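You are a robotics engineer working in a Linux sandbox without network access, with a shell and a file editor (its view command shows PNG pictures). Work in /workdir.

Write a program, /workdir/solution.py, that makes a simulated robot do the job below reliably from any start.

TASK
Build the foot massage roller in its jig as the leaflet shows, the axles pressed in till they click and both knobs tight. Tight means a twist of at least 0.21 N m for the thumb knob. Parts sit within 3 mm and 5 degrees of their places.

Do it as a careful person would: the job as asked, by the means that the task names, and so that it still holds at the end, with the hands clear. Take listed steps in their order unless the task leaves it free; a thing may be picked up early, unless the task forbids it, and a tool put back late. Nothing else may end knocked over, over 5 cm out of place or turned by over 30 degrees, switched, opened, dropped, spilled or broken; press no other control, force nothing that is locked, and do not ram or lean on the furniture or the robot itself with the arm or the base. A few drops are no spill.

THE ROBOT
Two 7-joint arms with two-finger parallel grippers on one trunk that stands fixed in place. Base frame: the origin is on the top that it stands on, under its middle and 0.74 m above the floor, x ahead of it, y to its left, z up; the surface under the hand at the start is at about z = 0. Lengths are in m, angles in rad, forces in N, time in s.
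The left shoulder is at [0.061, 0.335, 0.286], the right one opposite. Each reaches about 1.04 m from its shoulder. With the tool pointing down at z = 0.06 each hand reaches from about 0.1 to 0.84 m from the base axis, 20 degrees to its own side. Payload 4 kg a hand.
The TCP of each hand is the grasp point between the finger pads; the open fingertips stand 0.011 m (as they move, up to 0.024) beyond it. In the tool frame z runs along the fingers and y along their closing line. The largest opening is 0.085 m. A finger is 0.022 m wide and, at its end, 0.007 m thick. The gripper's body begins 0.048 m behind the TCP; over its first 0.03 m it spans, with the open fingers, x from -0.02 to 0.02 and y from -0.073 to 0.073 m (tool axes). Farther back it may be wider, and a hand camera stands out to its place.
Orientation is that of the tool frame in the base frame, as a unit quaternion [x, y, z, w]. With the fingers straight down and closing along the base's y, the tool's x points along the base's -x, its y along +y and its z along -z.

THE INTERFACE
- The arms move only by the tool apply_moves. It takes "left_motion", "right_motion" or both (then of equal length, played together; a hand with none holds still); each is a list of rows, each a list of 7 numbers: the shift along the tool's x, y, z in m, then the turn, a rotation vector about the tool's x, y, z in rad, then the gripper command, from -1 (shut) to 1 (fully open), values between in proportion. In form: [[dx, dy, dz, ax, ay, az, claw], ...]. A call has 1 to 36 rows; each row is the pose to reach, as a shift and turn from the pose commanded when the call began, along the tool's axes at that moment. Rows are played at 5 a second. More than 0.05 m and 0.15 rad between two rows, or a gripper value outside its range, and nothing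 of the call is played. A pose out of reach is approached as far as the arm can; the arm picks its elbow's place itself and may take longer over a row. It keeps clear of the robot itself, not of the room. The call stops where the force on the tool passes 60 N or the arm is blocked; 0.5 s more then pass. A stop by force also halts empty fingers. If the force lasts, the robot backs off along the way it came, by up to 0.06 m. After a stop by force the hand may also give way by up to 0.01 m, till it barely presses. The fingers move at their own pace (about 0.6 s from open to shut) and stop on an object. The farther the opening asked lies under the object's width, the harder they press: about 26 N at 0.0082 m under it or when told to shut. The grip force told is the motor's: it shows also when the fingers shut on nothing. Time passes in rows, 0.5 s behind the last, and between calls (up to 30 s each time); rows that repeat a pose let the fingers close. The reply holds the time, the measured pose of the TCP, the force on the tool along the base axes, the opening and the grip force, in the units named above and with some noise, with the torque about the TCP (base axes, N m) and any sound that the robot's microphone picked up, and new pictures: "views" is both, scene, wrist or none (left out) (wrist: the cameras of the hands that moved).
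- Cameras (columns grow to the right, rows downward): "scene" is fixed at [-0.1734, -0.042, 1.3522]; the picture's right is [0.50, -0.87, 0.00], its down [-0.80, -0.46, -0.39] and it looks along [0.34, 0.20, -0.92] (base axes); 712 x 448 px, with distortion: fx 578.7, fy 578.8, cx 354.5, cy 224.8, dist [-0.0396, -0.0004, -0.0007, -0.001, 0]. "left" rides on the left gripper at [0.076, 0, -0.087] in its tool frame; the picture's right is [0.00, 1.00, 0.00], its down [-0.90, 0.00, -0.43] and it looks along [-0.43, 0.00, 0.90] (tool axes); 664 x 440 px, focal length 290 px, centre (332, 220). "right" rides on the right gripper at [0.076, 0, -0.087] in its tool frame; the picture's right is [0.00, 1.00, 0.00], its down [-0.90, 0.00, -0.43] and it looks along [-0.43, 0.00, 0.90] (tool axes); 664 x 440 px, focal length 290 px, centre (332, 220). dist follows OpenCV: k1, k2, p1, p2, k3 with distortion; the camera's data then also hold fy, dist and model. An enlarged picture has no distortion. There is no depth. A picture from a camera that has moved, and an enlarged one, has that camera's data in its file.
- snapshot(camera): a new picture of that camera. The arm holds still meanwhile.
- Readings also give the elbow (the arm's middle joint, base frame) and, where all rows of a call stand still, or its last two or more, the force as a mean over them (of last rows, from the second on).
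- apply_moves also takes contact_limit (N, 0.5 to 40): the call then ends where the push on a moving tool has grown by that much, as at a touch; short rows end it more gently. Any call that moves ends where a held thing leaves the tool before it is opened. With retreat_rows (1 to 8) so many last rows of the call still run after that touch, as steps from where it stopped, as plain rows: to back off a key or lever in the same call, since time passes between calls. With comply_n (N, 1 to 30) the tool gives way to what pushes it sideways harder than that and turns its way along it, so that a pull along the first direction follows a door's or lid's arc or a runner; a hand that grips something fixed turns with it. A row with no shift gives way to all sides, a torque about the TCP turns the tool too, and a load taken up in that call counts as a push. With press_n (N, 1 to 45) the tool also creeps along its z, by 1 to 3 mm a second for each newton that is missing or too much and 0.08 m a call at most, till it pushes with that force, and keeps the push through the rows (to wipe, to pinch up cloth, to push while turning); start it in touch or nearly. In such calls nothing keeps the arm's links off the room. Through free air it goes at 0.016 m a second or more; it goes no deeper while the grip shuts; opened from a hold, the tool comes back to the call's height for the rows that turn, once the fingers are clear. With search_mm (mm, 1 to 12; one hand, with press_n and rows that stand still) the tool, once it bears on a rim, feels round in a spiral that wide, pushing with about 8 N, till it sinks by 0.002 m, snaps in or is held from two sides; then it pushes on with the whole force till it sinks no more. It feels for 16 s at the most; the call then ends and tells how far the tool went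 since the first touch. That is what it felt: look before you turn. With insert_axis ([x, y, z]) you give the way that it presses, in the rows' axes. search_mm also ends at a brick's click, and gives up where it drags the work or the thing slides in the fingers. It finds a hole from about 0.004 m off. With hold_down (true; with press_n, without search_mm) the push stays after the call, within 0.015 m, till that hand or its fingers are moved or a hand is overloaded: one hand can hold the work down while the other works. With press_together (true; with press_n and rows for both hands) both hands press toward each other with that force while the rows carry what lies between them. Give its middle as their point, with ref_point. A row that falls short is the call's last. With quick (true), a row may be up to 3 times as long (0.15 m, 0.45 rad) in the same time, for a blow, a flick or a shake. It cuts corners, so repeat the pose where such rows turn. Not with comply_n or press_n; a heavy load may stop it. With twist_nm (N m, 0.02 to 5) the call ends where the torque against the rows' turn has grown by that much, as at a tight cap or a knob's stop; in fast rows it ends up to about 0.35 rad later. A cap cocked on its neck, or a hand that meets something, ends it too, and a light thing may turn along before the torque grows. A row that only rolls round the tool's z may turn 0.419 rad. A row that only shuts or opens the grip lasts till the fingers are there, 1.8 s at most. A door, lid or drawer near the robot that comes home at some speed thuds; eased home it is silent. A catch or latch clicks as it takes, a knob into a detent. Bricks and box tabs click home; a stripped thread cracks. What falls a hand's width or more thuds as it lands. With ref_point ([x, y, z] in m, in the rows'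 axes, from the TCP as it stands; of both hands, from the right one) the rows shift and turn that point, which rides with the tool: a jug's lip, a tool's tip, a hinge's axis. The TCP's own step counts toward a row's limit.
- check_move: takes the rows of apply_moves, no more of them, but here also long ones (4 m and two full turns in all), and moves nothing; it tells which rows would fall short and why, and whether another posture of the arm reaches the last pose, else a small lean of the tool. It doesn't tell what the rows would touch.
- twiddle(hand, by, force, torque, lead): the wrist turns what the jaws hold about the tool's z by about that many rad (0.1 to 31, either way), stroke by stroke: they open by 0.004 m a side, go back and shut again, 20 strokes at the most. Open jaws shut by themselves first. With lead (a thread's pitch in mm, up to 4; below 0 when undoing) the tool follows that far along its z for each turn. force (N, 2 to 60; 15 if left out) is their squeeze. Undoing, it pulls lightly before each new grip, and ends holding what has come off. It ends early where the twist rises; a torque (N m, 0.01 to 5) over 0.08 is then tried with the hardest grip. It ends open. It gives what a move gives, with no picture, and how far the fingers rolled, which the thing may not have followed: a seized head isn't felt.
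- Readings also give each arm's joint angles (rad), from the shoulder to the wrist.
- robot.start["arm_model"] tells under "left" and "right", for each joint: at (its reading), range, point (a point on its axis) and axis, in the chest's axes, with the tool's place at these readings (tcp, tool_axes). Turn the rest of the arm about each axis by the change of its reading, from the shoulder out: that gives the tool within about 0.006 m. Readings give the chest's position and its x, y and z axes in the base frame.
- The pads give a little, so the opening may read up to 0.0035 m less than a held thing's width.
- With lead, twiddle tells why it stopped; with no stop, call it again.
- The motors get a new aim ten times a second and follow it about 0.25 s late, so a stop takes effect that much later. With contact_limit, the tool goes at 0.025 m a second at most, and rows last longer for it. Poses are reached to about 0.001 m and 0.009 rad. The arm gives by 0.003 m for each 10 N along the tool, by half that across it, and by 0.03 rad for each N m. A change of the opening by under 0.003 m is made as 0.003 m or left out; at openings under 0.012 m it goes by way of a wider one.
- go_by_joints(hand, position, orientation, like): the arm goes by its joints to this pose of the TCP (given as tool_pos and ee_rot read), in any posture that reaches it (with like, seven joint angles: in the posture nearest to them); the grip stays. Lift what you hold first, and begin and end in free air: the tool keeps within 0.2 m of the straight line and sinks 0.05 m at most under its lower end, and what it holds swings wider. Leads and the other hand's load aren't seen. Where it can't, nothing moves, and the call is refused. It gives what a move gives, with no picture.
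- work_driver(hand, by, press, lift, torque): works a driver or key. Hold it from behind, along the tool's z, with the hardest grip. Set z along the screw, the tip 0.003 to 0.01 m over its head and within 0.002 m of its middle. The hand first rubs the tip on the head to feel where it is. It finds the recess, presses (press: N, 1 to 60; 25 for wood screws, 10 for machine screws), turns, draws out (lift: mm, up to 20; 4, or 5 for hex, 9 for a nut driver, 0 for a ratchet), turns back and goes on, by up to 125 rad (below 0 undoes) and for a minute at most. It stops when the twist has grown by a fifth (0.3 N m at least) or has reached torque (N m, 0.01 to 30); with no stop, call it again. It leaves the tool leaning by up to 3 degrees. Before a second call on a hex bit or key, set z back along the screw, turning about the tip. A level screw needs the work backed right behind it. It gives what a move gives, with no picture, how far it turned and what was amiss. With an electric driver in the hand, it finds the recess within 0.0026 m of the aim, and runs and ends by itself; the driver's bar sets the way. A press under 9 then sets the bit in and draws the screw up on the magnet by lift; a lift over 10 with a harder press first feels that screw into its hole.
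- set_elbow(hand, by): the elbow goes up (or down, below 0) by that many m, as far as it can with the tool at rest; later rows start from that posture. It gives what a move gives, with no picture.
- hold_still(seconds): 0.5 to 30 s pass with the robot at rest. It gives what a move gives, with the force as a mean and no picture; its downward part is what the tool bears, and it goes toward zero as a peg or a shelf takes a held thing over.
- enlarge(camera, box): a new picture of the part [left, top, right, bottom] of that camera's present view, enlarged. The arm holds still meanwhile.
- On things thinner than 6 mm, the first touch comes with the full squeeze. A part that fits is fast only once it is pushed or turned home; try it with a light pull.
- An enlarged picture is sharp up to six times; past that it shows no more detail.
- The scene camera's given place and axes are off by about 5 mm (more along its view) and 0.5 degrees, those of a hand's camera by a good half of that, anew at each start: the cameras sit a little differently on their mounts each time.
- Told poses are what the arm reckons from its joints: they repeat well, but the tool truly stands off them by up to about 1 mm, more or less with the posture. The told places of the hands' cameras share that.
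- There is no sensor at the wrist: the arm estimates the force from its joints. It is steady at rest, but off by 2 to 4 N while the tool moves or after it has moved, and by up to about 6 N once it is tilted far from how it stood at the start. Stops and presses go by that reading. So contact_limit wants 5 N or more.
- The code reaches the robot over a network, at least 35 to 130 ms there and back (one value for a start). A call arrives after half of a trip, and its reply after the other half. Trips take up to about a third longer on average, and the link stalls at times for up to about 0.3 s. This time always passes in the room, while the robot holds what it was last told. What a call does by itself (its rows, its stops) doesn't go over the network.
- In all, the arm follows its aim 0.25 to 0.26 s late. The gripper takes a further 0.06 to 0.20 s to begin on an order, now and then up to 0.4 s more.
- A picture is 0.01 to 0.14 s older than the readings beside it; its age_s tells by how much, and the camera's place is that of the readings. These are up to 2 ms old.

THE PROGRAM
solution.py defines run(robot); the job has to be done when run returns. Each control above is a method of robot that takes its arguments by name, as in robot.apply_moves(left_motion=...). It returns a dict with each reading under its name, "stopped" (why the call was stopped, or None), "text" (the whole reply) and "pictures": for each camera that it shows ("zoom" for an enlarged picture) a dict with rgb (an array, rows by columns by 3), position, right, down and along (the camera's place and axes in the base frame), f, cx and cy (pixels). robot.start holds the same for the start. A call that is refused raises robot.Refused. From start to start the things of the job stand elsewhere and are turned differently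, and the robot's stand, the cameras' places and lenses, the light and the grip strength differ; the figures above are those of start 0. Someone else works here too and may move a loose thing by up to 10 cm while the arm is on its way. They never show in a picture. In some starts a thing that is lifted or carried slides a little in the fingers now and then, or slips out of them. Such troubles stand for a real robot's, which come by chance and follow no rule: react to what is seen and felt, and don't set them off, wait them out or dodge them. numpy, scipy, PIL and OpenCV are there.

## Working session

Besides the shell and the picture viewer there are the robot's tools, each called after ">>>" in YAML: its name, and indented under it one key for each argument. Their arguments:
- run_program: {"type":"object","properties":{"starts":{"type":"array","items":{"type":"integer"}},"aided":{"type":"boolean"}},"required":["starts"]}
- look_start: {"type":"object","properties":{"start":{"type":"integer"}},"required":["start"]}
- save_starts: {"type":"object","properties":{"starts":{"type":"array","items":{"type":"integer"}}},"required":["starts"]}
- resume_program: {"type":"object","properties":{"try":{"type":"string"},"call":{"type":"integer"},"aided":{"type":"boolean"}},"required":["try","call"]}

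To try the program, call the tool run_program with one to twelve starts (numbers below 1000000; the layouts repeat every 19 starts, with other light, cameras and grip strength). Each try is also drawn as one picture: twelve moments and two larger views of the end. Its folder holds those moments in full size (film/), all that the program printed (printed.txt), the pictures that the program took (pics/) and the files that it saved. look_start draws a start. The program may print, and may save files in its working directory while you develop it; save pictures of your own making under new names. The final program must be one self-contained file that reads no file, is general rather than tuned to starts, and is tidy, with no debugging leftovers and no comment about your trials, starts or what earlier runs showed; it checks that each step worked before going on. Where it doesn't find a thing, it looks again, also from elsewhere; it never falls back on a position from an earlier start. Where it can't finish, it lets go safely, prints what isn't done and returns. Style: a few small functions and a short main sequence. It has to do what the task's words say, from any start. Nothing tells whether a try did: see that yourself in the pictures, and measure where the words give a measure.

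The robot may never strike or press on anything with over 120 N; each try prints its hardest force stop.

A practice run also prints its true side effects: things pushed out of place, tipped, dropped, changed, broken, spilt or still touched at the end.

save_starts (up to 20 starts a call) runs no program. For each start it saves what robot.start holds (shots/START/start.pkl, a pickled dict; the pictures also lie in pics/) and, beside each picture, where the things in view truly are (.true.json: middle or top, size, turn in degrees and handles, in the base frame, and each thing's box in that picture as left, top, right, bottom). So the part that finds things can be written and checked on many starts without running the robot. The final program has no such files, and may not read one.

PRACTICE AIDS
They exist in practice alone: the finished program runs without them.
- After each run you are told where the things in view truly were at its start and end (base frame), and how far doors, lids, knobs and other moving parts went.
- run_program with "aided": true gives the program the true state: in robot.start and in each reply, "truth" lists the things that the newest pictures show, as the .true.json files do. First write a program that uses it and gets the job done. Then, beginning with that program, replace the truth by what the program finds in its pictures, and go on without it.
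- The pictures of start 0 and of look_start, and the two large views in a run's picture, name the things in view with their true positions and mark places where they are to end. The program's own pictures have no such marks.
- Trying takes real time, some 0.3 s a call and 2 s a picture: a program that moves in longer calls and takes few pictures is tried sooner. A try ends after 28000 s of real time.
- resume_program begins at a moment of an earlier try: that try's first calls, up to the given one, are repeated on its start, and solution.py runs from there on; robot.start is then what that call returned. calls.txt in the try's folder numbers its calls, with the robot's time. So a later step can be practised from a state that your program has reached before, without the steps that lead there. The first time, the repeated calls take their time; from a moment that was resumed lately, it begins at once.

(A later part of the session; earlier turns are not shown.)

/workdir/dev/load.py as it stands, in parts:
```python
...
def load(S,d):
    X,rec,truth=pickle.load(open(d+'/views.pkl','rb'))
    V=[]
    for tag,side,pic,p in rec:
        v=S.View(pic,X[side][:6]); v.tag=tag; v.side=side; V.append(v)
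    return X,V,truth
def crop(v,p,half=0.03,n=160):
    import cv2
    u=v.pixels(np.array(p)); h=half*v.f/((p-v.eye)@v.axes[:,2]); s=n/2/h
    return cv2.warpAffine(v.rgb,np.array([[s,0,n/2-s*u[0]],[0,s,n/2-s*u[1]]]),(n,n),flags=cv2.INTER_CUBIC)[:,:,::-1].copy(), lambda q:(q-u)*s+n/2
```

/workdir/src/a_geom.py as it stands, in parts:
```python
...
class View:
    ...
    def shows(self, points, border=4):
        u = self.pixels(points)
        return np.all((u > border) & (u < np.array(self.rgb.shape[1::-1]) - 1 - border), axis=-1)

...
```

```bash
cd /workdir && ls -R src dev | head -50 && cat src/a_geom.py
```

```text
dev:
base.py
cal.py
cal9.pkl
load.py
m.png
m.py
sheet.py
sheet_left_0.png
sheet_left_12.png
sheet_left_18.png
sheet_left_6.png
sheet_right_0.png
sheet_right_12.png
sheet_right_18.png
sheet_right_6.png
sheet_scene_0.png
sheet_scene_12.png
sheet_scene_18.png
sheet_scene_6.png
starts.txt
t1.py
t2.py
t3.py
t4.py

src:
a_geom.py
b_see.py
import itertools
from dataclasses import dataclass, field

import cv2
import numpy as np
from scipy import ndimage
from scipy.optimize import least_squares
from scipy.spatial.transform import Rotation as Rot

UP = np.array([0.0, 0.0, 1.0])
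norm = np.linalg.norm
BOARD_TOP, BASE_TOP, PANEL_REST = 0.014, 0.030, 0.042
AXLE_HOLES = np.array([[0.011, y, 0] for y in (0.046, 0, -0.046)])
ROD_HOLES = np.array([[-0.004, y, 0] for y in (0.094, -0.094)])
PANEL_HOLES = np.vstack([AXLE_HOLES, ROD_HOLES])
EYE = np.array([0.076, 0, -0.087])
WRIST = 0.31

def unit(v):
    return v / np.maximum(norm(v, axis=-1, keepdims=True), 1e-12)

def wrap(a):
    return (a + np.pi) % (2 * np.pi) - np.pi

def bearing(v):
    return np.arctan2(v[1], v[0])

def swing(a, b):
    c = np.cross(a, b)
    return Rot.from_rotvec(unit(c) * np.arctan2(norm(c), a @ b))

def tool(heading, lean=0.0):
    return Rot.from_euler("ZYX", [heading, lean, np.pi])

def at_height(p, z):
    return np.array([p[0], p[1], z])

def laid(pose, points, z):
    return Rot.from_euler("z", pose[2]).apply(points) + at_height(pose, z)

class View:
    def __init__(self, picture, mount):
        self.picture, self.rgb, self.f = picture, picture["rgb"], picture["f"]
        axes = np.column_stack([picture[k] for k in ("right", "down", "along")])
        self.eye = picture["position"] + axes @ mount[:3]
        self.axes = axes @ Rot.from_rotvec(mount[3:]).as_matrix()
        self.middle = np.array([picture["cx"], picture["cy"]]) - 0.5

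    def pixels(self, points):
        d = (points - self.eye) @ self.axes
        return d[..., :2] / np.maximum(d[..., 2:], 1e-3) * self.f + self.middle

    def rays(self, pixels):
        d = (pixels - self.middle) / self.f
        return d @ self.axes[:, :2].T + self.axes[:, 2]

    def on_level(self, pixels, z):
        d = self.rays(pixels)
        return self.eye + d * (z - self.eye[2]) / np.minimum(d[..., 2:], -1e-3)

    def shows(self, points, border=4):
        u = self.pixels(points)
        return np.all((u > border) & (u < np.array(self.rgb.shape[1::-1]) - 1 - border), axis=-1)

def dark_spots(view):
    red = cv2.GaussianBlur(view.rgb[..., 0].astype(np.float32), (0, 0), 0.6) + 1
    k = int(view.f * 0.02 / view.eye[2]) | 1
    around = cv2.morphologyEx(red, cv2.MORPH_CLOSE, cv2.getStructuringElement(cv2.MORPH_ELLIPSE, (k, k)))
    weight = np.clip((0.8 - red / around) / 0.4, 0, 1)
    labels, n = ndimage.label(ndimage.binary_dilation(weight > 0.5))
    area = ndimage.sum(weight, labels, range(1, n + 1)) / k ** 2
    keep = 1 + np.flatnonzero((area > 0.06) & (area < 0.9))
    return np.array(ndimage.center_of_mass(weight, labels, keep)).reshape(-1, 2)[:, ::-1]

def hole_rows(view, z):
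    """Poses of the rows of three axle holes at this height, each with its number of rod holes."""
    points = view.on_level(dark_spots(view), z)
    rows = []
    for a, b in zip(*np.nonzero(abs(norm(points[:, None] - points, axis=2) - 0.092) < 0.007)):
        yaw = bearing(points[a] - points[b]) - np.pi / 2
        pose = at_height((points[a] + points[b]) / 2 - laid([0, 0, yaw], AXLE_HOLES[1], 0), wrap(yaw))
        miss = norm(laid(pose, PANEL_HOLES, z)[:, None] - points, axis=2).min(1)
        if miss[1] < 0.002:
            rows.append((pose, np.sum(miss[3:] < 0.008)))
    return rows

class Hand:
    def __init__(self, robot, side):
        self.robot, self.side, self.sign = robot, side, 1 if side == "left" else -1
        self.shoulder = np.array([0.06, 0.33 * self.sign, 0.286])
        self.mount, self.width = np.zeros(6), 0.085
        self.read(robot.start)

    def read(self, reply):
        self.reply = reply
        self.pos = np.array(reply[self.side + "_tool_pos"])
        self.rot = Rot.from_quat(reply[self.side + "_ee_rot"])
        self.gap = reply[self.side + "_finger_gap"]
        self.roll = -self.sign * reply[self.side + "_joint angles"][6]
        return reply

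    def rows(self, poses):
        back, claw = self.rot.inv(), self.width / 0.0425 - 1
        return {self.side + "_motion": [np.r_[back.apply(p - self.pos), (back * r).as_rotvec(), claw].tolist() for p, r in poses]}

    def play(self, poses, **options):
        for k in range(0, len(poses), 36):
            if self.read(self.robot.apply_moves(**self.rows(poses[k:k + 36]), **options))["stopped"]:
                return False
        return True

    def polar(self, pos, rot, roll=0.0):
        lean = swing(-UP, rot.apply(UP))
        out = pos - self.shoulder
        near = bearing(out - WRIST * rot.apply(UP)) + roll
        heading = near + wrap(bearing((lean.inv() * rot).apply([1, 0, 0])) - near)
        return np.r_[bearing(out), norm(out[:2]), pos[2], heading, lean.as_rotvec()]

    def arc(self, start, end):
        a, b = self.polar(*start, self.roll), self.polar(*end)
        d = b - a
        n = 1 + int(max(norm(d[:3] * [max(a[1], b[1]), 1, 1]) / 0.045, (abs(d[3]) + norm(d[4:])) / 0.14))
        return [(laid([*self.shoulder[:2], v[0]], [v[1], 0, 0], v[2]), Rot.from_rotvec(v[4:]) * tool(v[3]))
                for v in np.linspace(a, b, n + 1)[1:]]

    def look(self, point=None, span=None):
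        if point is None:
            return View(self.robot.snapshot(camera=self.side)["pictures"][self.side], self.mount)
        first = self.robot.start
        wide = View(first["pictures"][self.side], self.mount)
        point = (Rot.from_quat(first[self.side + "_ee_rot"]) * self.rot.inv()).apply(point - self.pos) + first[self.side + "_tool_pos"]
        size = np.array(wide.rgb.shape[1::-1])
        half = size / 2 * np.clip(span * wide.f / ((point - wide.eye) @ wide.axes[:, 2]) / size[1], 1 / 6, 0.9)
        middle = np.clip(wide.pixels(point), half, size - half)
        box = [int(v) for v in (*(middle - half), *(middle + half))]
        return View(self.robot.enlarge(camera=self.side, box=box)["pictures"]["zoom"], self.mount)

    def viewpoint(self, eye, target):
        out = bearing(eye - self.shoulder)
        rot = tool(out + np.sign(self.roll) * np.clip((np.sign(self.roll) * (np.pi - out)) % (2 * np.pi), 0, 2.6))
        rot = swing(rot.apply([-0.2, 0, 0.98]), unit(target - eye)) * rot
        return eye - rot.apply(EYE), rot

def fit_mount(hand, views, jig, panel):
    spots = [dark_spots(v) for v in views]

    def misses(x):
        holes = np.vstack([laid(x[6:9], AXLE_HOLES, BASE_TOP), laid(x[9:], PANEL_HOLES, PANEL_REST)])
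        out = [x[:3] * 30, x[3:6] * 20]
        for view, seen in zip(views, spots):
            d = View(view.picture, x[:6]).pixels(holes)[:, None] - seen
            out.append(d[range(len(d)), norm(d, axis=2).argmin(1)].ravel())
        return np.concatenate(out)

    x = np.r_[hand.mount, jig, panel]
    for scale in (6, 2, 0.5):
        x = least_squares(misses, x, loss="cauchy", f_scale=scale, x_scale=0.003).x
    print(hand.side, np.round(x * 1000, 1).tolist(), np.round(np.percentile(abs(misses(x)[6:]), [50, 75, 90]), 2))
    return x
```

```bash
cd /workdir && cat src/b_see.py && cat dev/load.py dev/t4.py && sed -n '/^def run/,$p' solution.py
```

```text
from a_geom import *
PROFILES = {  # (height, radius) of the rings whose hull is the part's outline, mirrored about its middle
    "studded roller": [(0.0177, 0.0145), (0.0125, 0.0200)],
    "ribbed roller": [(0.0133, 0.0135), (0.0085, 0.0180)],
    "knob": [(0.011, 0.0138), (0.007, 0.015)],
    "sleeve": [(0.055, 0.0097)],
}
def disc(radius):
    return cv2.getStructuringElement(cv2.MORPH_ELLIPSE, (2 * max(1, round(radius)) + 1,) * 2)

def tones(view, gain):
    scale = view.f / view.eye[2]
    log = np.log(cv2.GaussianBlur(view.rgb.astype(np.float32), (0, 0), 0.8) * gain + 4)
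    red, yellow = log[..., 0] - log[..., 1], log[..., 1] - log[..., 2]
    pale = (red > 0) & (yellow > np.maximum(0.18, 1.4 * red + 0.04))
    dark = (red > 0.05) & (yellow > 0.02) & ~pale
    view.ground = red < -0.08
    view.depth = {}
    for tone, mask in (("pale", pale), ("dark", dark)):
        mask = cv2.morphologyEx(mask.astype(np.uint8), cv2.MORPH_OPEN, disc(0.0008 * scale))
        mask = cv2.morphologyEx(mask, cv2.MORPH_CLOSE, disc(0.004 * scale))
        _, labels, stats, _ = cv2.connectedComponentsWithStats(1 - mask)
        mask[stats[labels, cv2.CC_STAT_AREA] < (0.025 * scale) ** 2] = 1
        inside, outside = (cv2.distanceTransform(m, cv2.DIST_L2, 5) for m in (mask, 1 - mask))
        view.depth[tone] = cv2.GaussianBlur(inside - outside + 0.5 - mask, (0, 0), 1)

def sample(view, image, points):
    u = view.pixels(points)
    return ndimage.map_coordinates(image, [u[..., 1], u[..., 0]], order=1, mode="nearest")

TURN = np.linspace(0, 2 * np.pi, 33)
def outline(shape, middle, axis, eye):
    h, r = np.array(PROFILES[shape]).T
    ray = unit(middle - eye)
    n = np.outer(np.cos(TURN), unit(np.array([-ray[2], 0, ray[0]])))
    n = n + np.outer(np.sin(TURN), np.cross(ray, n[0])) - ray * r.max() / norm(middle - eye)
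    along = n @ axis
    across = n - np.outer(along, axis)
    k = np.argmax(np.outer(abs(along), h) + np.outer(norm(across, axis=1), r), axis=1)
    corners = middle + np.outer(np.sign(along) * h[k], axis) + unit(across) * r[k, None]
    run = np.r_[0, np.cumsum(norm(np.diff(corners, axis=0), axis=1))]
    at = np.linspace(0, run[-1], 48, endpoint=False)
    return np.column_stack([np.interp(at, run, c) for c in corners.T])

def in_sight(view, point):
    d = (point - view.eye) @ view.axes
    return view.shows(point, 0.012 * view.f / view.eye[2]) & ((d[..., 1] < 0.1 * d[..., 2]) | (abs(d[..., 0]) < 0.28 * d[..., 2]) & (d[..., 1] < 0.55 * d[..., 2]))

def fit_outline(views, tone, shape, middle, axis):
    frame = swing(UP, axis).as_matrix()

    def pose(x):
        return middle + x[:3] / 1000, unit(frame @ [x[3] / 20, x[4] / 20, 1])

    def misses(x):
        m, a = pose(x)
        return np.concatenate([(sample(v, v.depth[tone], outline(shape, m, a, v.eye)) + BIAS[tone]) * 1000 * ((m - v.eye) @ v.axes[:, 2]) / v.f for v in views])

    x = np.zeros(5)
    for scale in (8, 6, 4, 3, 2, 2, 1.5, 1.5, 1.5, 1.5):
        r = misses(x)
        jac = np.column_stack([misses(x + d) - r for d in np.eye(5) * 0.3]) / 0.3
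        w = 1 / (1 + (r / scale) ** 2) ** 2
        x -= np.linalg.solve(jac.T * w @ jac + 0.5 * np.eye(5), jac.T * w @ r)
    r = misses(x)
    return np.minimum(abs(r), 3).mean(), *pose(x), np.median(r)
BIAS={'pale':0,'dark':0.5}
def seeds(views, low, high):
    grid = np.stack(np.meshgrid(*(np.arange(a, b, 0.002) for a, b in zip(low, high)), 0.018, indexing="ij"), -1)[:, :, 0]
    sight = np.array([in_sight(v, grid) for v in views])
    wood = {t: np.array([sample(v, v.depth[t], grid) > -1 for v in views]) & sight for t in ("pale", "dark")}
    ground = np.array([sample(v, v.ground.astype(np.float32), grid) > 0.5 for v in views]) & sight & ~wood["pale"] & ~wood["dark"]
    for tone, votes in wood.items():
        solid = (votes.sum(0) >= np.maximum(2, 0.5 * sight.sum(0))) & ~ground.any(0)
        thick = ndimage.gaussian_filter(ndimage.distance_transform_edt(solid), 1) * 0.002
        for p in grid[(thick == ndimage.maximum_filter(thick, 11)) & (thick > 0.006) & (thick < 0.03)]:
            yield tone, p
import pickle, glob, sys
import numpy as np
np.set_printoptions(suppress=True,linewidth=200)
def load(S,d):
    X,rec,truth=pickle.load(open(d+'/views.pkl','rb'))
    V=[]
    for tag,side,pic,p in rec:
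        v=S.View(pic,X[side][:6]); v.tag=tag; v.side=side; V.append(v)
    return X,V,truth
def crop(v,p,half=0.03,n=160):
    import cv2
    u=v.pixels(np.array(p)); h=half*v.f/((p-v.eye)@v.axes[:,2]); s=n/2/h
    return cv2.warpAffine(v.rgb,np.array([[s,0,n/2-s*u[0]],[0,s,n/2-s*u[1]]]),(n,n),flags=cv2.INTER_CUBIC)[:,:,::-1].copy(), lambda q:(q-u)*s+n/2
import sys; sys.path[:0]=['src','dev']
import b_see as S, cv2, time
from load import *
mode=sys.argv[1]
for st in (0,1,6,7):
    X,V,T=load(S,f'runs/009_start{st}')
    for side in ('right','left'):
        jig=X[side][6:9]; sg=1 if side=='left' else -1
        g=S.laid(jig,np.array([[0.08,y,0] for y in np.linspace(-0.12,0.12,30)]),0.014)
        b=np.median(np.vstack([v.rgb[tuple(v.pixels(g[v.shows(g)]).astype(int).T[::-1])] for v in V if v.tag=='cal' and v.side==side]),axis=0)
        gain=np.array([0.86,1,1.08])/b*b[1]
        W=[v for v in V if v.side==side and v.tag=='wide']; Z=[v for v in V if v.side==side and v.tag==mode]
        for v in set(W+Z): S.tones(v,gain)
        ys=sorted([jig[1]+sg*0.125,jig[1]+sg*0.46])
        t0=time.time()
        for tone,p in S.seeds(W,[0.05,ys[0]],[jig[0]+0.25,ys[1]]):
            vs=[v for v in Z if S.in_sight(v,p)]
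            if not vs: continue
            res=[]
            for shape in S.PROFILES:
                if tone=='pale' and 'roller' not in shape: continue
                h=S.PROFILES[shape][0][0]
                res.append(min([(*S.fit_outline(vs,tone,shape,S.at_height(p,0.01+(h if a[2] else 0.012)),S.unit(np.array(a,float))),shape) for a in ([0,0,1],[1,0,0],[0,1,0],[1,1,0],[1,-1,0])],key=lambda r:r[0]))
            res.sort(key=lambda r:r[0]); c,m,a,med,shape=res[0]
            t=min(T,key=lambda t:np.linalg.norm(m-t['centre'])); e=(m-t['centre'])*1000
            print(st,len(vs),tone,shape[:7],f'{c:.2f} {res[1][0]:.2f} med {med:.1f} tilt {np.degrees(np.arccos(abs(a[2]))):.0f}',*((t['tilt'],'' if shape in t['name'] else 'WRONG',e.round(1)) if np.linalg.norm(e)<15 else ('?',m.round(3))))
def run(robot):
    H=[Hand(robot,s) for s in ('right','left')]; R,L=H; rec=[]
    go=lambda h,p,r:h.play(h.arc((h.pos,h.rot),(np.array(p,float),r)))
    park=lambda h:go(h,[0.2,0.6*h.sign,0.36],tool(1.1*h.sign+h.roll))
    park(L)
    go(R,*R.viewpoint(np.array([0.25,0.1,0.42]),np.array([0.33,0.14,0])))
    v=R.look(); rec.append(('find',R.side,v.picture,None))
    a=hole_rows(v,BASE_TOP); b=hole_rows(v,PANEL_REST); print(a,b)
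    jig=min([p for p,n in a if abs(p[2])<1.5 and n<2],key=lambda p:p[0]); panel=min([p for p,n in b if n==2],key=lambda p:p[0])
    X={}
    for h in H:
        mid=at_height((jig+panel)/2,0); views=[]; s=np.sign(h.roll)
        out=bearing(mid-h.shoulder); r=norm((mid-h.shoulder)[:2])
        for roll,z,side in ((2.4,0.23,0.0),(0.8,0.33,0.06),(-0.8,0.23,0.0),(-2.4,0.33,-0.06)):
            rot=tool(out+s*roll)
            p=laid([*h.shoulder[:2],out],[min(r,0.66 if z<0.3 else 0.6),side*s,0],z)
            go(h,p,rot); print(h.reply['stopped'],np.round(h.pos-p,3)); views.append(h.look()); rec.append(('cal',h.side,views[-1].picture,None))
        x=fit_mount(h,views,jig,panel); h.mount=x[:6]; jig,panel=x[6:9],x[9:]; X[h.side]=x
        tgt=laid(jig,[0.04,0.29*h.sign,0],0.02); cands=[]
        for off in ([-0.04,-0.13],[0.12,0],[-0.08,0.13]):
            eye=tgt+[off[0],off[1]*h.sign,0.42]
            d=(eye-h.shoulder)[:2]; eye[:2]=h.shoulder[:2]+unit(d)*max(norm(d),0.2)
            p,rot=h.viewpoint(eye,tgt); go(h,p,rot); print(h.reply['stopped'],np.round(h.pos-p,3),h.reply[h.side+'_joint angles'])
            v=h.look(); rec.append(('wide',h.side,v.picture,None))
            todo=[p for p in blobs(v) if 0.12<(p[1]-jig[1])*h.sign<0.45 and p[0]<jig[0]+0.25]
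            while todo:
                z=h.look(todo[0],0.13); rec.append(('zoom',h.side,z.picture,todo[0]))
                todo=[p for p in todo[1:] if not z.shows(p,100)]
        park(h)
    t=robot.snapshot(camera='scene')
    pickle.dump((X,rec,t['truth']),open('views.pkl','wb'))
    print(' '*3000)
```

View /workdir/start0/pics/000_scene.png

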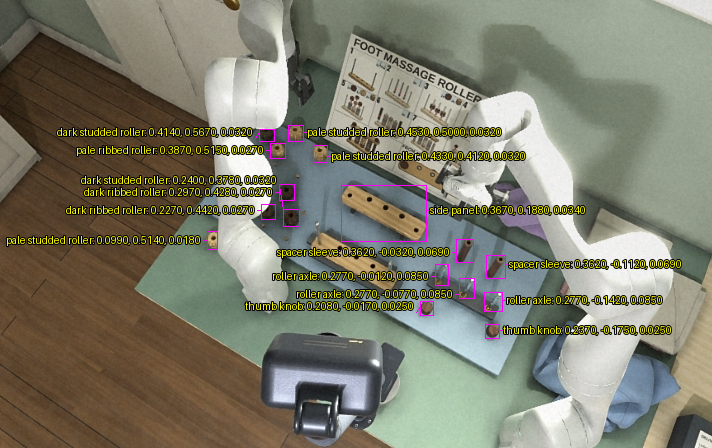

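```bash
cd /workdir && cat dev/m.py && cat > dev/t5.py <<'E'
import sys; sys.path[:0]=['src','dev']
import b_see as S, cv2
from load import *
rows=[]
for st in (0,1,6,7):
    X,V,T=load(S,f'runs/009_start{st}')
    if st==0: print(T[0]); print([(v.tag,v.rgb.shape,round(v.f)) for v in V][8:16])
    ims=[]
    for t in T:
        if 'ed roller' in t['name'] or 'knob' in t['name']:
            p=np.array(t['centre']); vs=[v for v in V if v.tag=='zoom' and v.shows(p,60)]
            if vs: ims.append(crop(vs[len(vs)//2],p,0.03,130)[0])
    ims+=[np.zeros((130,130,3),np.uint8)]*(12-len(ims))
    rows.append(np.hstack(ims[:12]))
cv2.imwrite('dev/m.png',np.vstack(rows))
E
python dev/t5.py
```

```text
import sys, cv2, numpy as np
# montage: m.py [-r] [-cN] [-sF] files
a=sys.argv[1:]; rot='-r' in a; cols=2; sc=1
for x in a:
    if x.startswith('-c'): cols=int(x[2:])
    if x.startswith('-s'): sc=float(x[2:])
fs=[x for x in a if not x.startswith('-')]
ims=[cv2.imread(f) for f in fs]
if rot: ims=[i[::-1,::-1].copy() for i in ims]
ims=[cv2.resize(i,None,fx=sc,fy=sc,interpolation=cv2.INTER_AREA if sc<1 else cv2.INTER_CUBIC) for i in ims]
for i,f in zip(ims,fs): cv2.putText(i,f.split('/')[-1][:-4],(3,14),0,0.45,(0,0,255),1)
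H=max(i.shape[0] for i in ims); W=max(i.shape[1] for i in ims)
cols=min(cols,len(ims)); rows=-(-len(ims)//cols)
o=np.zeros((rows*H,cols*W,3),np.uint8)
for k,i in enumerate(ims): o[k//cols*H:k//cols*H+i.shape[0],k%cols*W:k%cols*W+i.shape[1]]=i
cv2.imwrite('/workdir/dev/m.png',o)
{'name': 'side panel', 'centre': [0.367, 0.188, 0.034], 'size': [0.224, 0.052, 0.016], 'yaw': -90.0, 'tilt': 0, 'foot_top_z': [0.026, 0.042]}
[('zoom', (440, 664, 3), 1436), ('zoom', (440, 664, 3), 1394), ('wide', (440, 664, 3), 290), ('zoom', (440, 664, 3), 1365), ('zoom', (440, 664, 3), 1328), ('zoom', (440, 664, 3), 1500), ('zoom', (440, 664, 3), 1415), ('wide', (440, 664, 3), 290)]
```

View /workdir/dev/m.png

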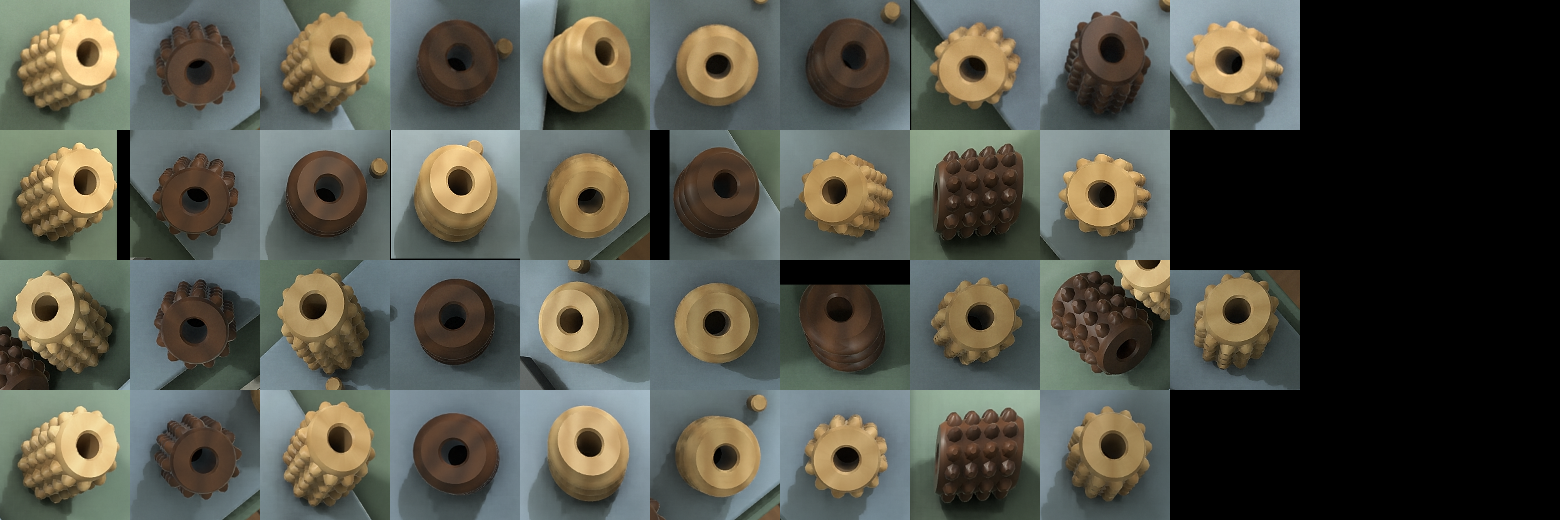

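```bash
cd /workdir && head -22 dev/starts.txt | cut -c1-150; wc dev/starts.txt; cat dev/base.py | head -70
```

```text
0 [0.4096, 0.4747, 0.2849] [0.3763, 0.0088, 0.2739] [0.0003, 0.0001, 0.2856] [-0.1734 -0.042   1.3522] (448, 712, 3) 289.8 289.8 (440, 664, 3) None
     dark ribbed roller [0.227, 0.442, 0.027] [0.036, 0.034, 0.027] -114.0 0 {'foot_top_z': [0.014, 0.041]}
     dark ribbed roller [0.297, 0.428, 0.027] [0.036, 0.034, 0.027] -42.0 0 {'foot_top_z': [0.014, 0.041]}
     dark studded roller [0.24, 0.378, 0.032] [0.036, 0.034, 0.035] -102.0 0 {'foot_top_z': [0.014, 0.05]}
     dark studded roller [0.414, 0.567, 0.032] [0.036, 0.034, 0.035] -93.0 0 {'foot_top_z': [0.014, 0.05]}
     pale ribbed roller [0.387, 0.515, 0.027] [0.036, 0.034, 0.027] 100.0 0 {'foot_top_z': [0.014, 0.041]}
     pale studded roller [0.099, 0.514, 0.018] [0.036, 0.034, 0.035] 3.0 0 {'foot_top_z': [0.0, 0.036]}
     pale studded roller [0.433, 0.412, 0.032] [0.036, 0.034, 0.035] -159.0 0 {'foot_top_z': [0.014, 0.05]}
     pale studded roller [0.453, 0.5, 0.032] [0.036, 0.034, 0.035] 146.0 0 {'foot_top_z': [0.014, 0.05]}
     roller axle [0.277, -0.142, 0.085] [0.016, 0.016, 0.132] -90.0 0 {'foot_top_z': [0.019, 0.151]}
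     roller axle [0.277, -0.077, 0.085] [0.016, 0.016, 0.132] -90.0 0 {'foot_top_z': [0.019, 0.151]}
     roller axle [0.277, -0.012, 0.085] [0.016, 0.016, 0.132] -90.0 0 {'foot_top_z': [0.019, 0.151]}
     side panel [0.367, 0.188, 0.034] [0.224, 0.052, 0.016] -90.0 0 {'foot_top_z': [0.026, 0.042]}
     spacer sleeve [0.362, -0.112, 0.069] [0.02, 0.02, 0.11] -90.0 0 {'foot_top_z': [0.014, 0.124]}
     spacer sleeve [0.362, -0.032, 0.069] [0.02, 0.02, 0.11] -90.0 0 {'foot_top_z': [0.014, 0.124]}
     thumb knob [0.208, -0.017, 0.025] [0.03, 0.03, 0.022] -143.0 0 {'foot_top_z': [0.014, 0.036]}
     thumb knob [0.237, -0.175, 0.025] [0.03, 0.03, 0.022] 79.0 0 {'foot_top_z': [0.014, 0.036]}
1 [0.4144, 0.4696, 0.2827] [0.3712, 0.0611, 0.2662] [0.0, -0.0, 0.2859] [0.0932 1.0781 0.3521] (448, 712, 3) 289.8 289.8 (440, 664, 3) None
     dark ribbed roller [0.232, 0.46, 0.027] [0.036, 0.034, 0.027] 19.0 0 {'foot_top_z': [0.014, 0.041]}
     dark ribbed roller [0.352, 0.429, 0.027] [0.036, 0.034, 0.027] -114.0 0 {'foot_top_z': [0.014, 0.041]}
     dark studded roller [0.158, 0.355, 0.017] [0.036, 0.034, 0.035] -90.0 90 {'foot_top_z': [-0.005, 0.04]}
     dark studded roller [0.489, 0.51, 0.032] [0.036, 0.034, 0.035] 78.0 0 {'foot_top_z': [0.014, 0.05]}
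  340  4795 36145 dev/starts.txt
import numpy as np, cv2, pickle, time
from scipy.spatial.transform import Rotation as Rot
UP=np.array([0,0,1.0])
def wrap(a): return (a+np.pi)%(2*np.pi)-np.pi
def tool(heading,lean=0.0): return Rot.from_euler('ZYX',[heading,lean,np.pi])
def swing(a,b):
    c=np.cross(a,b); n=np.linalg.norm(c)
    return c/max(n,1e-9)*np.arctan2(n,np.dot(a,b))
def split(R):
    s=swing(-UP,R.apply(UP)); x=(Rot.from_rotvec(-s)*R).apply([1,0,0])
    return np.arctan2(x[1],x[0]),s
class Arm:
    def __init__(s, robot, side):
        s.r=robot; s.side=side; s.sign=1 if side=='left' else -1
        s.base=np.array([0.06,0.33*s.sign,0.286]); s.upd(robot.start); s.claw=1.0 if s.gap>0.08 else (-1 if robot.start[side+'_gripper_force']>3 else s.gap/0.0425-1)
    def upd(s,o):
        s.o=o; s.p=np.array(o[s.side+'_tool_pos']); s.R=Rot.from_quat(o[s.side+'_ee_rot'])
        s.gap=o[s.side+'_finger_gap']; s.F=np.array(o[s.side+'_wrist_force']); s.q=np.array(o[s.side+'_joint angles']); return o
    def say(s,tag):
        o=s.o
        extra=[l for l in o['text'].split('\n') if not l.startswith(('left_','right_','chest','time','left joints','right joints'))]
        print(tag,'t',o['time'],s.side[0],np.round(s.p*1000,1),'sw',np.round(split(s.R)[1][:2],3),'F',s.F,'M',o[s.side+'_moment'],'gap',s.gap,o[s.side+'_gripper_force'],extra)
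    def rows(s,poses):
        return [[*map(float,s.R.inv().apply(p-s.p)),*map(float,(s.R.inv()*R).as_rotvec()),float(s.claw)] for p,R in poses]
    def play(s,poses,**kw):
        for k in range(0,len(poses),36):
            o=s.upd(s.r.apply_moves(**{s.side+'_motion':s.rows(poses[k:k+36])},**kw))
        return o
    def line(s,p,R=None,step=0.03,hold=0,**kw):
        p=np.array(p,float); R=s.R if R is None else R
        a=(s.R.inv()*R).as_rotvec()
        n=int(max(1,np.ceil(np.linalg.norm(p-s.p)/step),np.ceil(np.linalg.norm(a)/0.13)))
        P=[(s.p+(p-s.p)*k/n,s.R*Rot.from_rotvec(a*k/n)) for k in range(1,n+1)]
        return s.play(P+P[-1:]*hold,**kw)
    def polar(s,p,R,roll=None):
        h,sw=split(R); d=p-s.base; w=d-0.31*R.apply(UP); az=np.arctan2(w[1],w[0])
        rl=wrap(h-az) if roll is None else roll+wrap(h-az-roll)
        return np.array([np.arctan2(d[1],d[0]),np.hypot(*d[:2]),p[2],az+rl,*sw])
    def arc(s,p,R):
        a=s.polar(s.p,s.R,-s.sign*s.q[6]); b=s.polar(np.array(p,float),R); d=b-a
        n=int(np.ceil(max(1,np.linalg.norm([d[0]*max(a[1],b[1]),d[1],d[2]])/0.044,(abs(d[3])+np.linalg.norm(d[4:]))/0.135)))
        P=[]
        for k in range(1,n+1):
            v=a+d*k/n
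            P.append((np.array([s.base[0]+v[1]*np.cos(v[0]),s.base[1]+v[1]*np.sin(v[0]),v[2]]),Rot.from_rotvec(v[4:])*tool(v[3])))
        return P
    def go(s,p,R,hold=0,**kw):
        P=s.arc(p,R); return s.play(P+P[-1:]*hold,**kw)
    def grip(s,w,n=1):
        s.claw=float(np.clip(w/0.0425-1,-1,1)); return s.play([(s.p,s.R)]*n)
    def snap(s,P=None,k=1):
        if P is None: o=s.r.snapshot(camera=s.side); c=o['pictures'][s.side]
        else:
            d=Rot.from_euler('y',-0.4451).inv().apply(s.R.inv().apply(np.array(P)-s.p)-[0.076,0,-0.087])
            u,v=332+290*d[1]/d[2],220-290*d[0]/d[2]; w,h=332/k,220/k
            u=np.clip(u,w,664-w); v=np.clip(v,h,440-h)
            o=s.r.enlarge(camera=s.side,box=[int(u-w),int(v-h),int(u+w),int(v+h)]); c=o['pictures']['zoom']
        c=dict(c); c.update(p=s.p,q=s.R.as_quat(),side=s.side,gap=s.gap,truth=o.get('truth'),keys=list(o.keys()))
        return c
D=np.radians
def settle(A,p,T,tol=0.0006):
    p=np.array(p,float)
    for i in range(4):
        if np.linalg.norm((A.p-p)[:2])<tol: break
        A.line(A.p+0.7*(p-A.p),T)
def pick(A,p,T,w,up):
    p=np.array(p,float); z=T.apply(UP)
    A.claw=w/0.0425-1
    q=p-0.08*z
    A.go([q[0],q[1],max(0.22,q[2])],T); A.line(q,T); A.line(p,T,step=0.02); settle(A,p,T); A.say(' at')
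```

```bash
cd /workdir && cat > dev/t5.py <<'E'
import sys; sys.path[:0]=['src','dev']
import b_see as S, cv2
from load import *
X,V,T=load(S,f'runs/009_start6')
W=[v.rgb[:,:,::-1] for v in V if v.tag=='wide']
cv2.imwrite('dev/m.png',cv2.resize(np.vstack([np.hstack(W[:3]),np.hstack(W[3:])]),None,fx=0.85,fy=0.85,interpolation=cv2.INTER_AREA))
E
python dev/t5.py
```

```text
(no output)
```

View /workdir/dev/m.png

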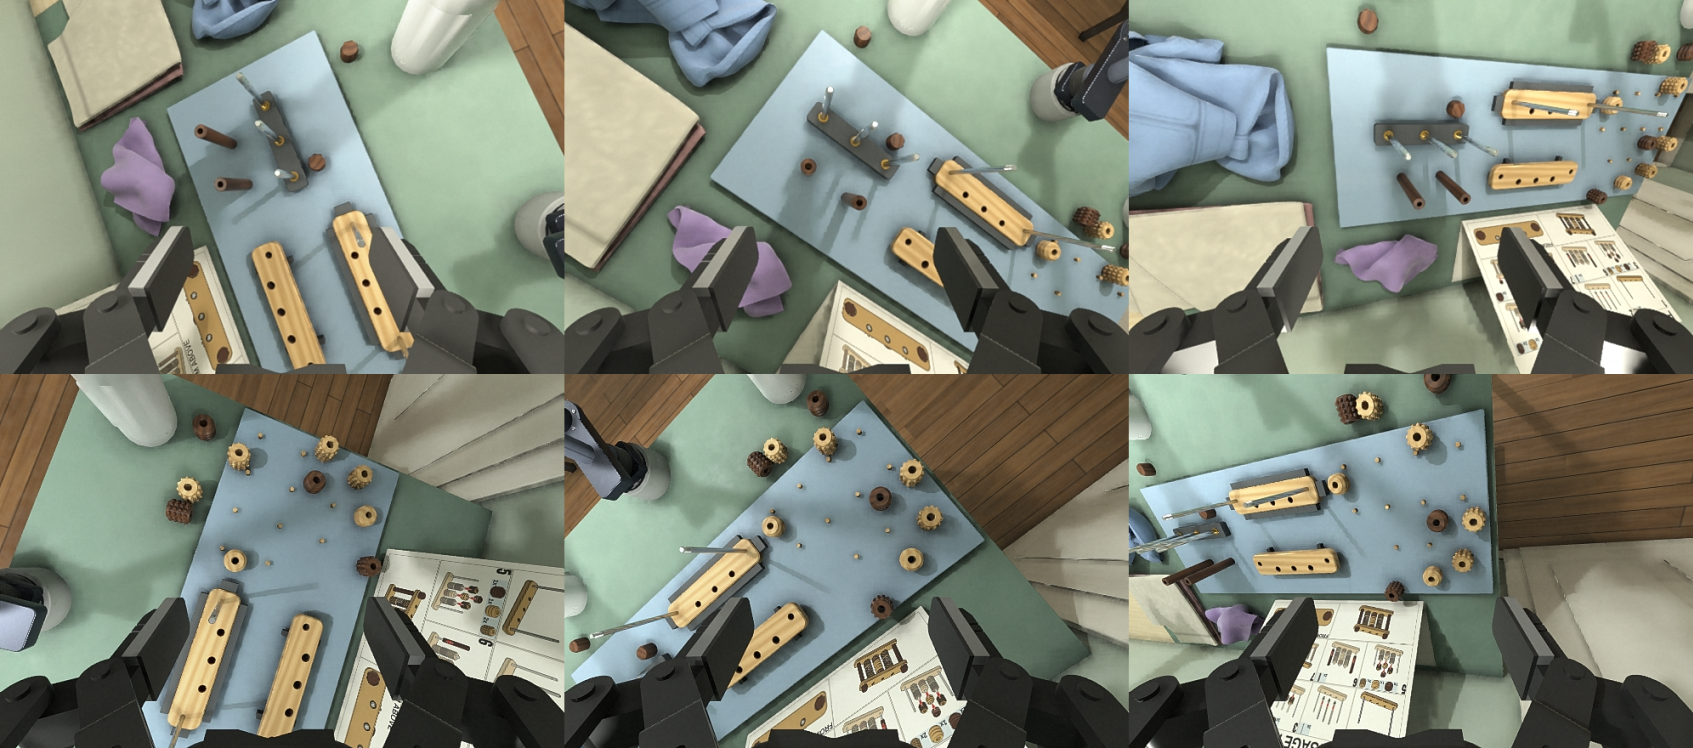

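```bash
cd /workdir && cat > dev/lay.py <<'E'
import json,glob,numpy as np
def layout(s):
    T={}
    for f in glob.glob(f'/workdir/shots/{s}/pics/*.true.json'):
        d=json.load(open(f)); d=d if isinstance(d,list) else d.get('things',d)
        for t in d: T[(t['name'],tuple(t['centre']))]=t
    return list(T.values())
if __name__=='__main__':
    import cv2
    ims=[]
    for s in range(20):
        T=layout(s); P=[t for t in T if t['name']=='side panel']
        J=np.array(P[0]['centre'][:2])-[0.145,0] if P else None
        im=np.full((250,400,3),255,np.uint8); px=lambda p:(int(250-p[1]*330),int(230-p[0]*330))
        if J is not None: cv2.rectangle(im,px(J+[-0.085,-0.41]),px(J+[0.235,0.41]),(230,200,170),-1); cv2.rectangle(im,px(J+[-0.026,-0.112]),px(J+[0.026,0.112]),(90,160,220),-1)
        for y in (0.33,-0.33): cv2.circle(im,px([0.06,y]),15,(150,150,150),-1); cv2.circle(im,px([0.06,y]),79,(150,150,150),1)
        for t in T:
            c=(0,170,230) if 'pale' in t['name'] else (20,40,100)
            cv2.circle(im,px(t['centre']),max(2,int(min(t['size'][:2])*165)),c,-1)
            if t['tilt']>3: cv2.putText(im,str(t['tilt']),px(t['centre']),0,0.45,(0,0,255),1)
        cv2.putText(im,f'{s} {np.round(J,3) if J is not None else None}',(3,14),0,0.5,(0,0,0),1); ims.append(im)
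    cv2.imwrite('dev/m.png',np.vstack([np.hstack(ims[i:i+4]) for i in range(0,20,4)]))
E
python dev/lay.py
```

```text
(no output)
```

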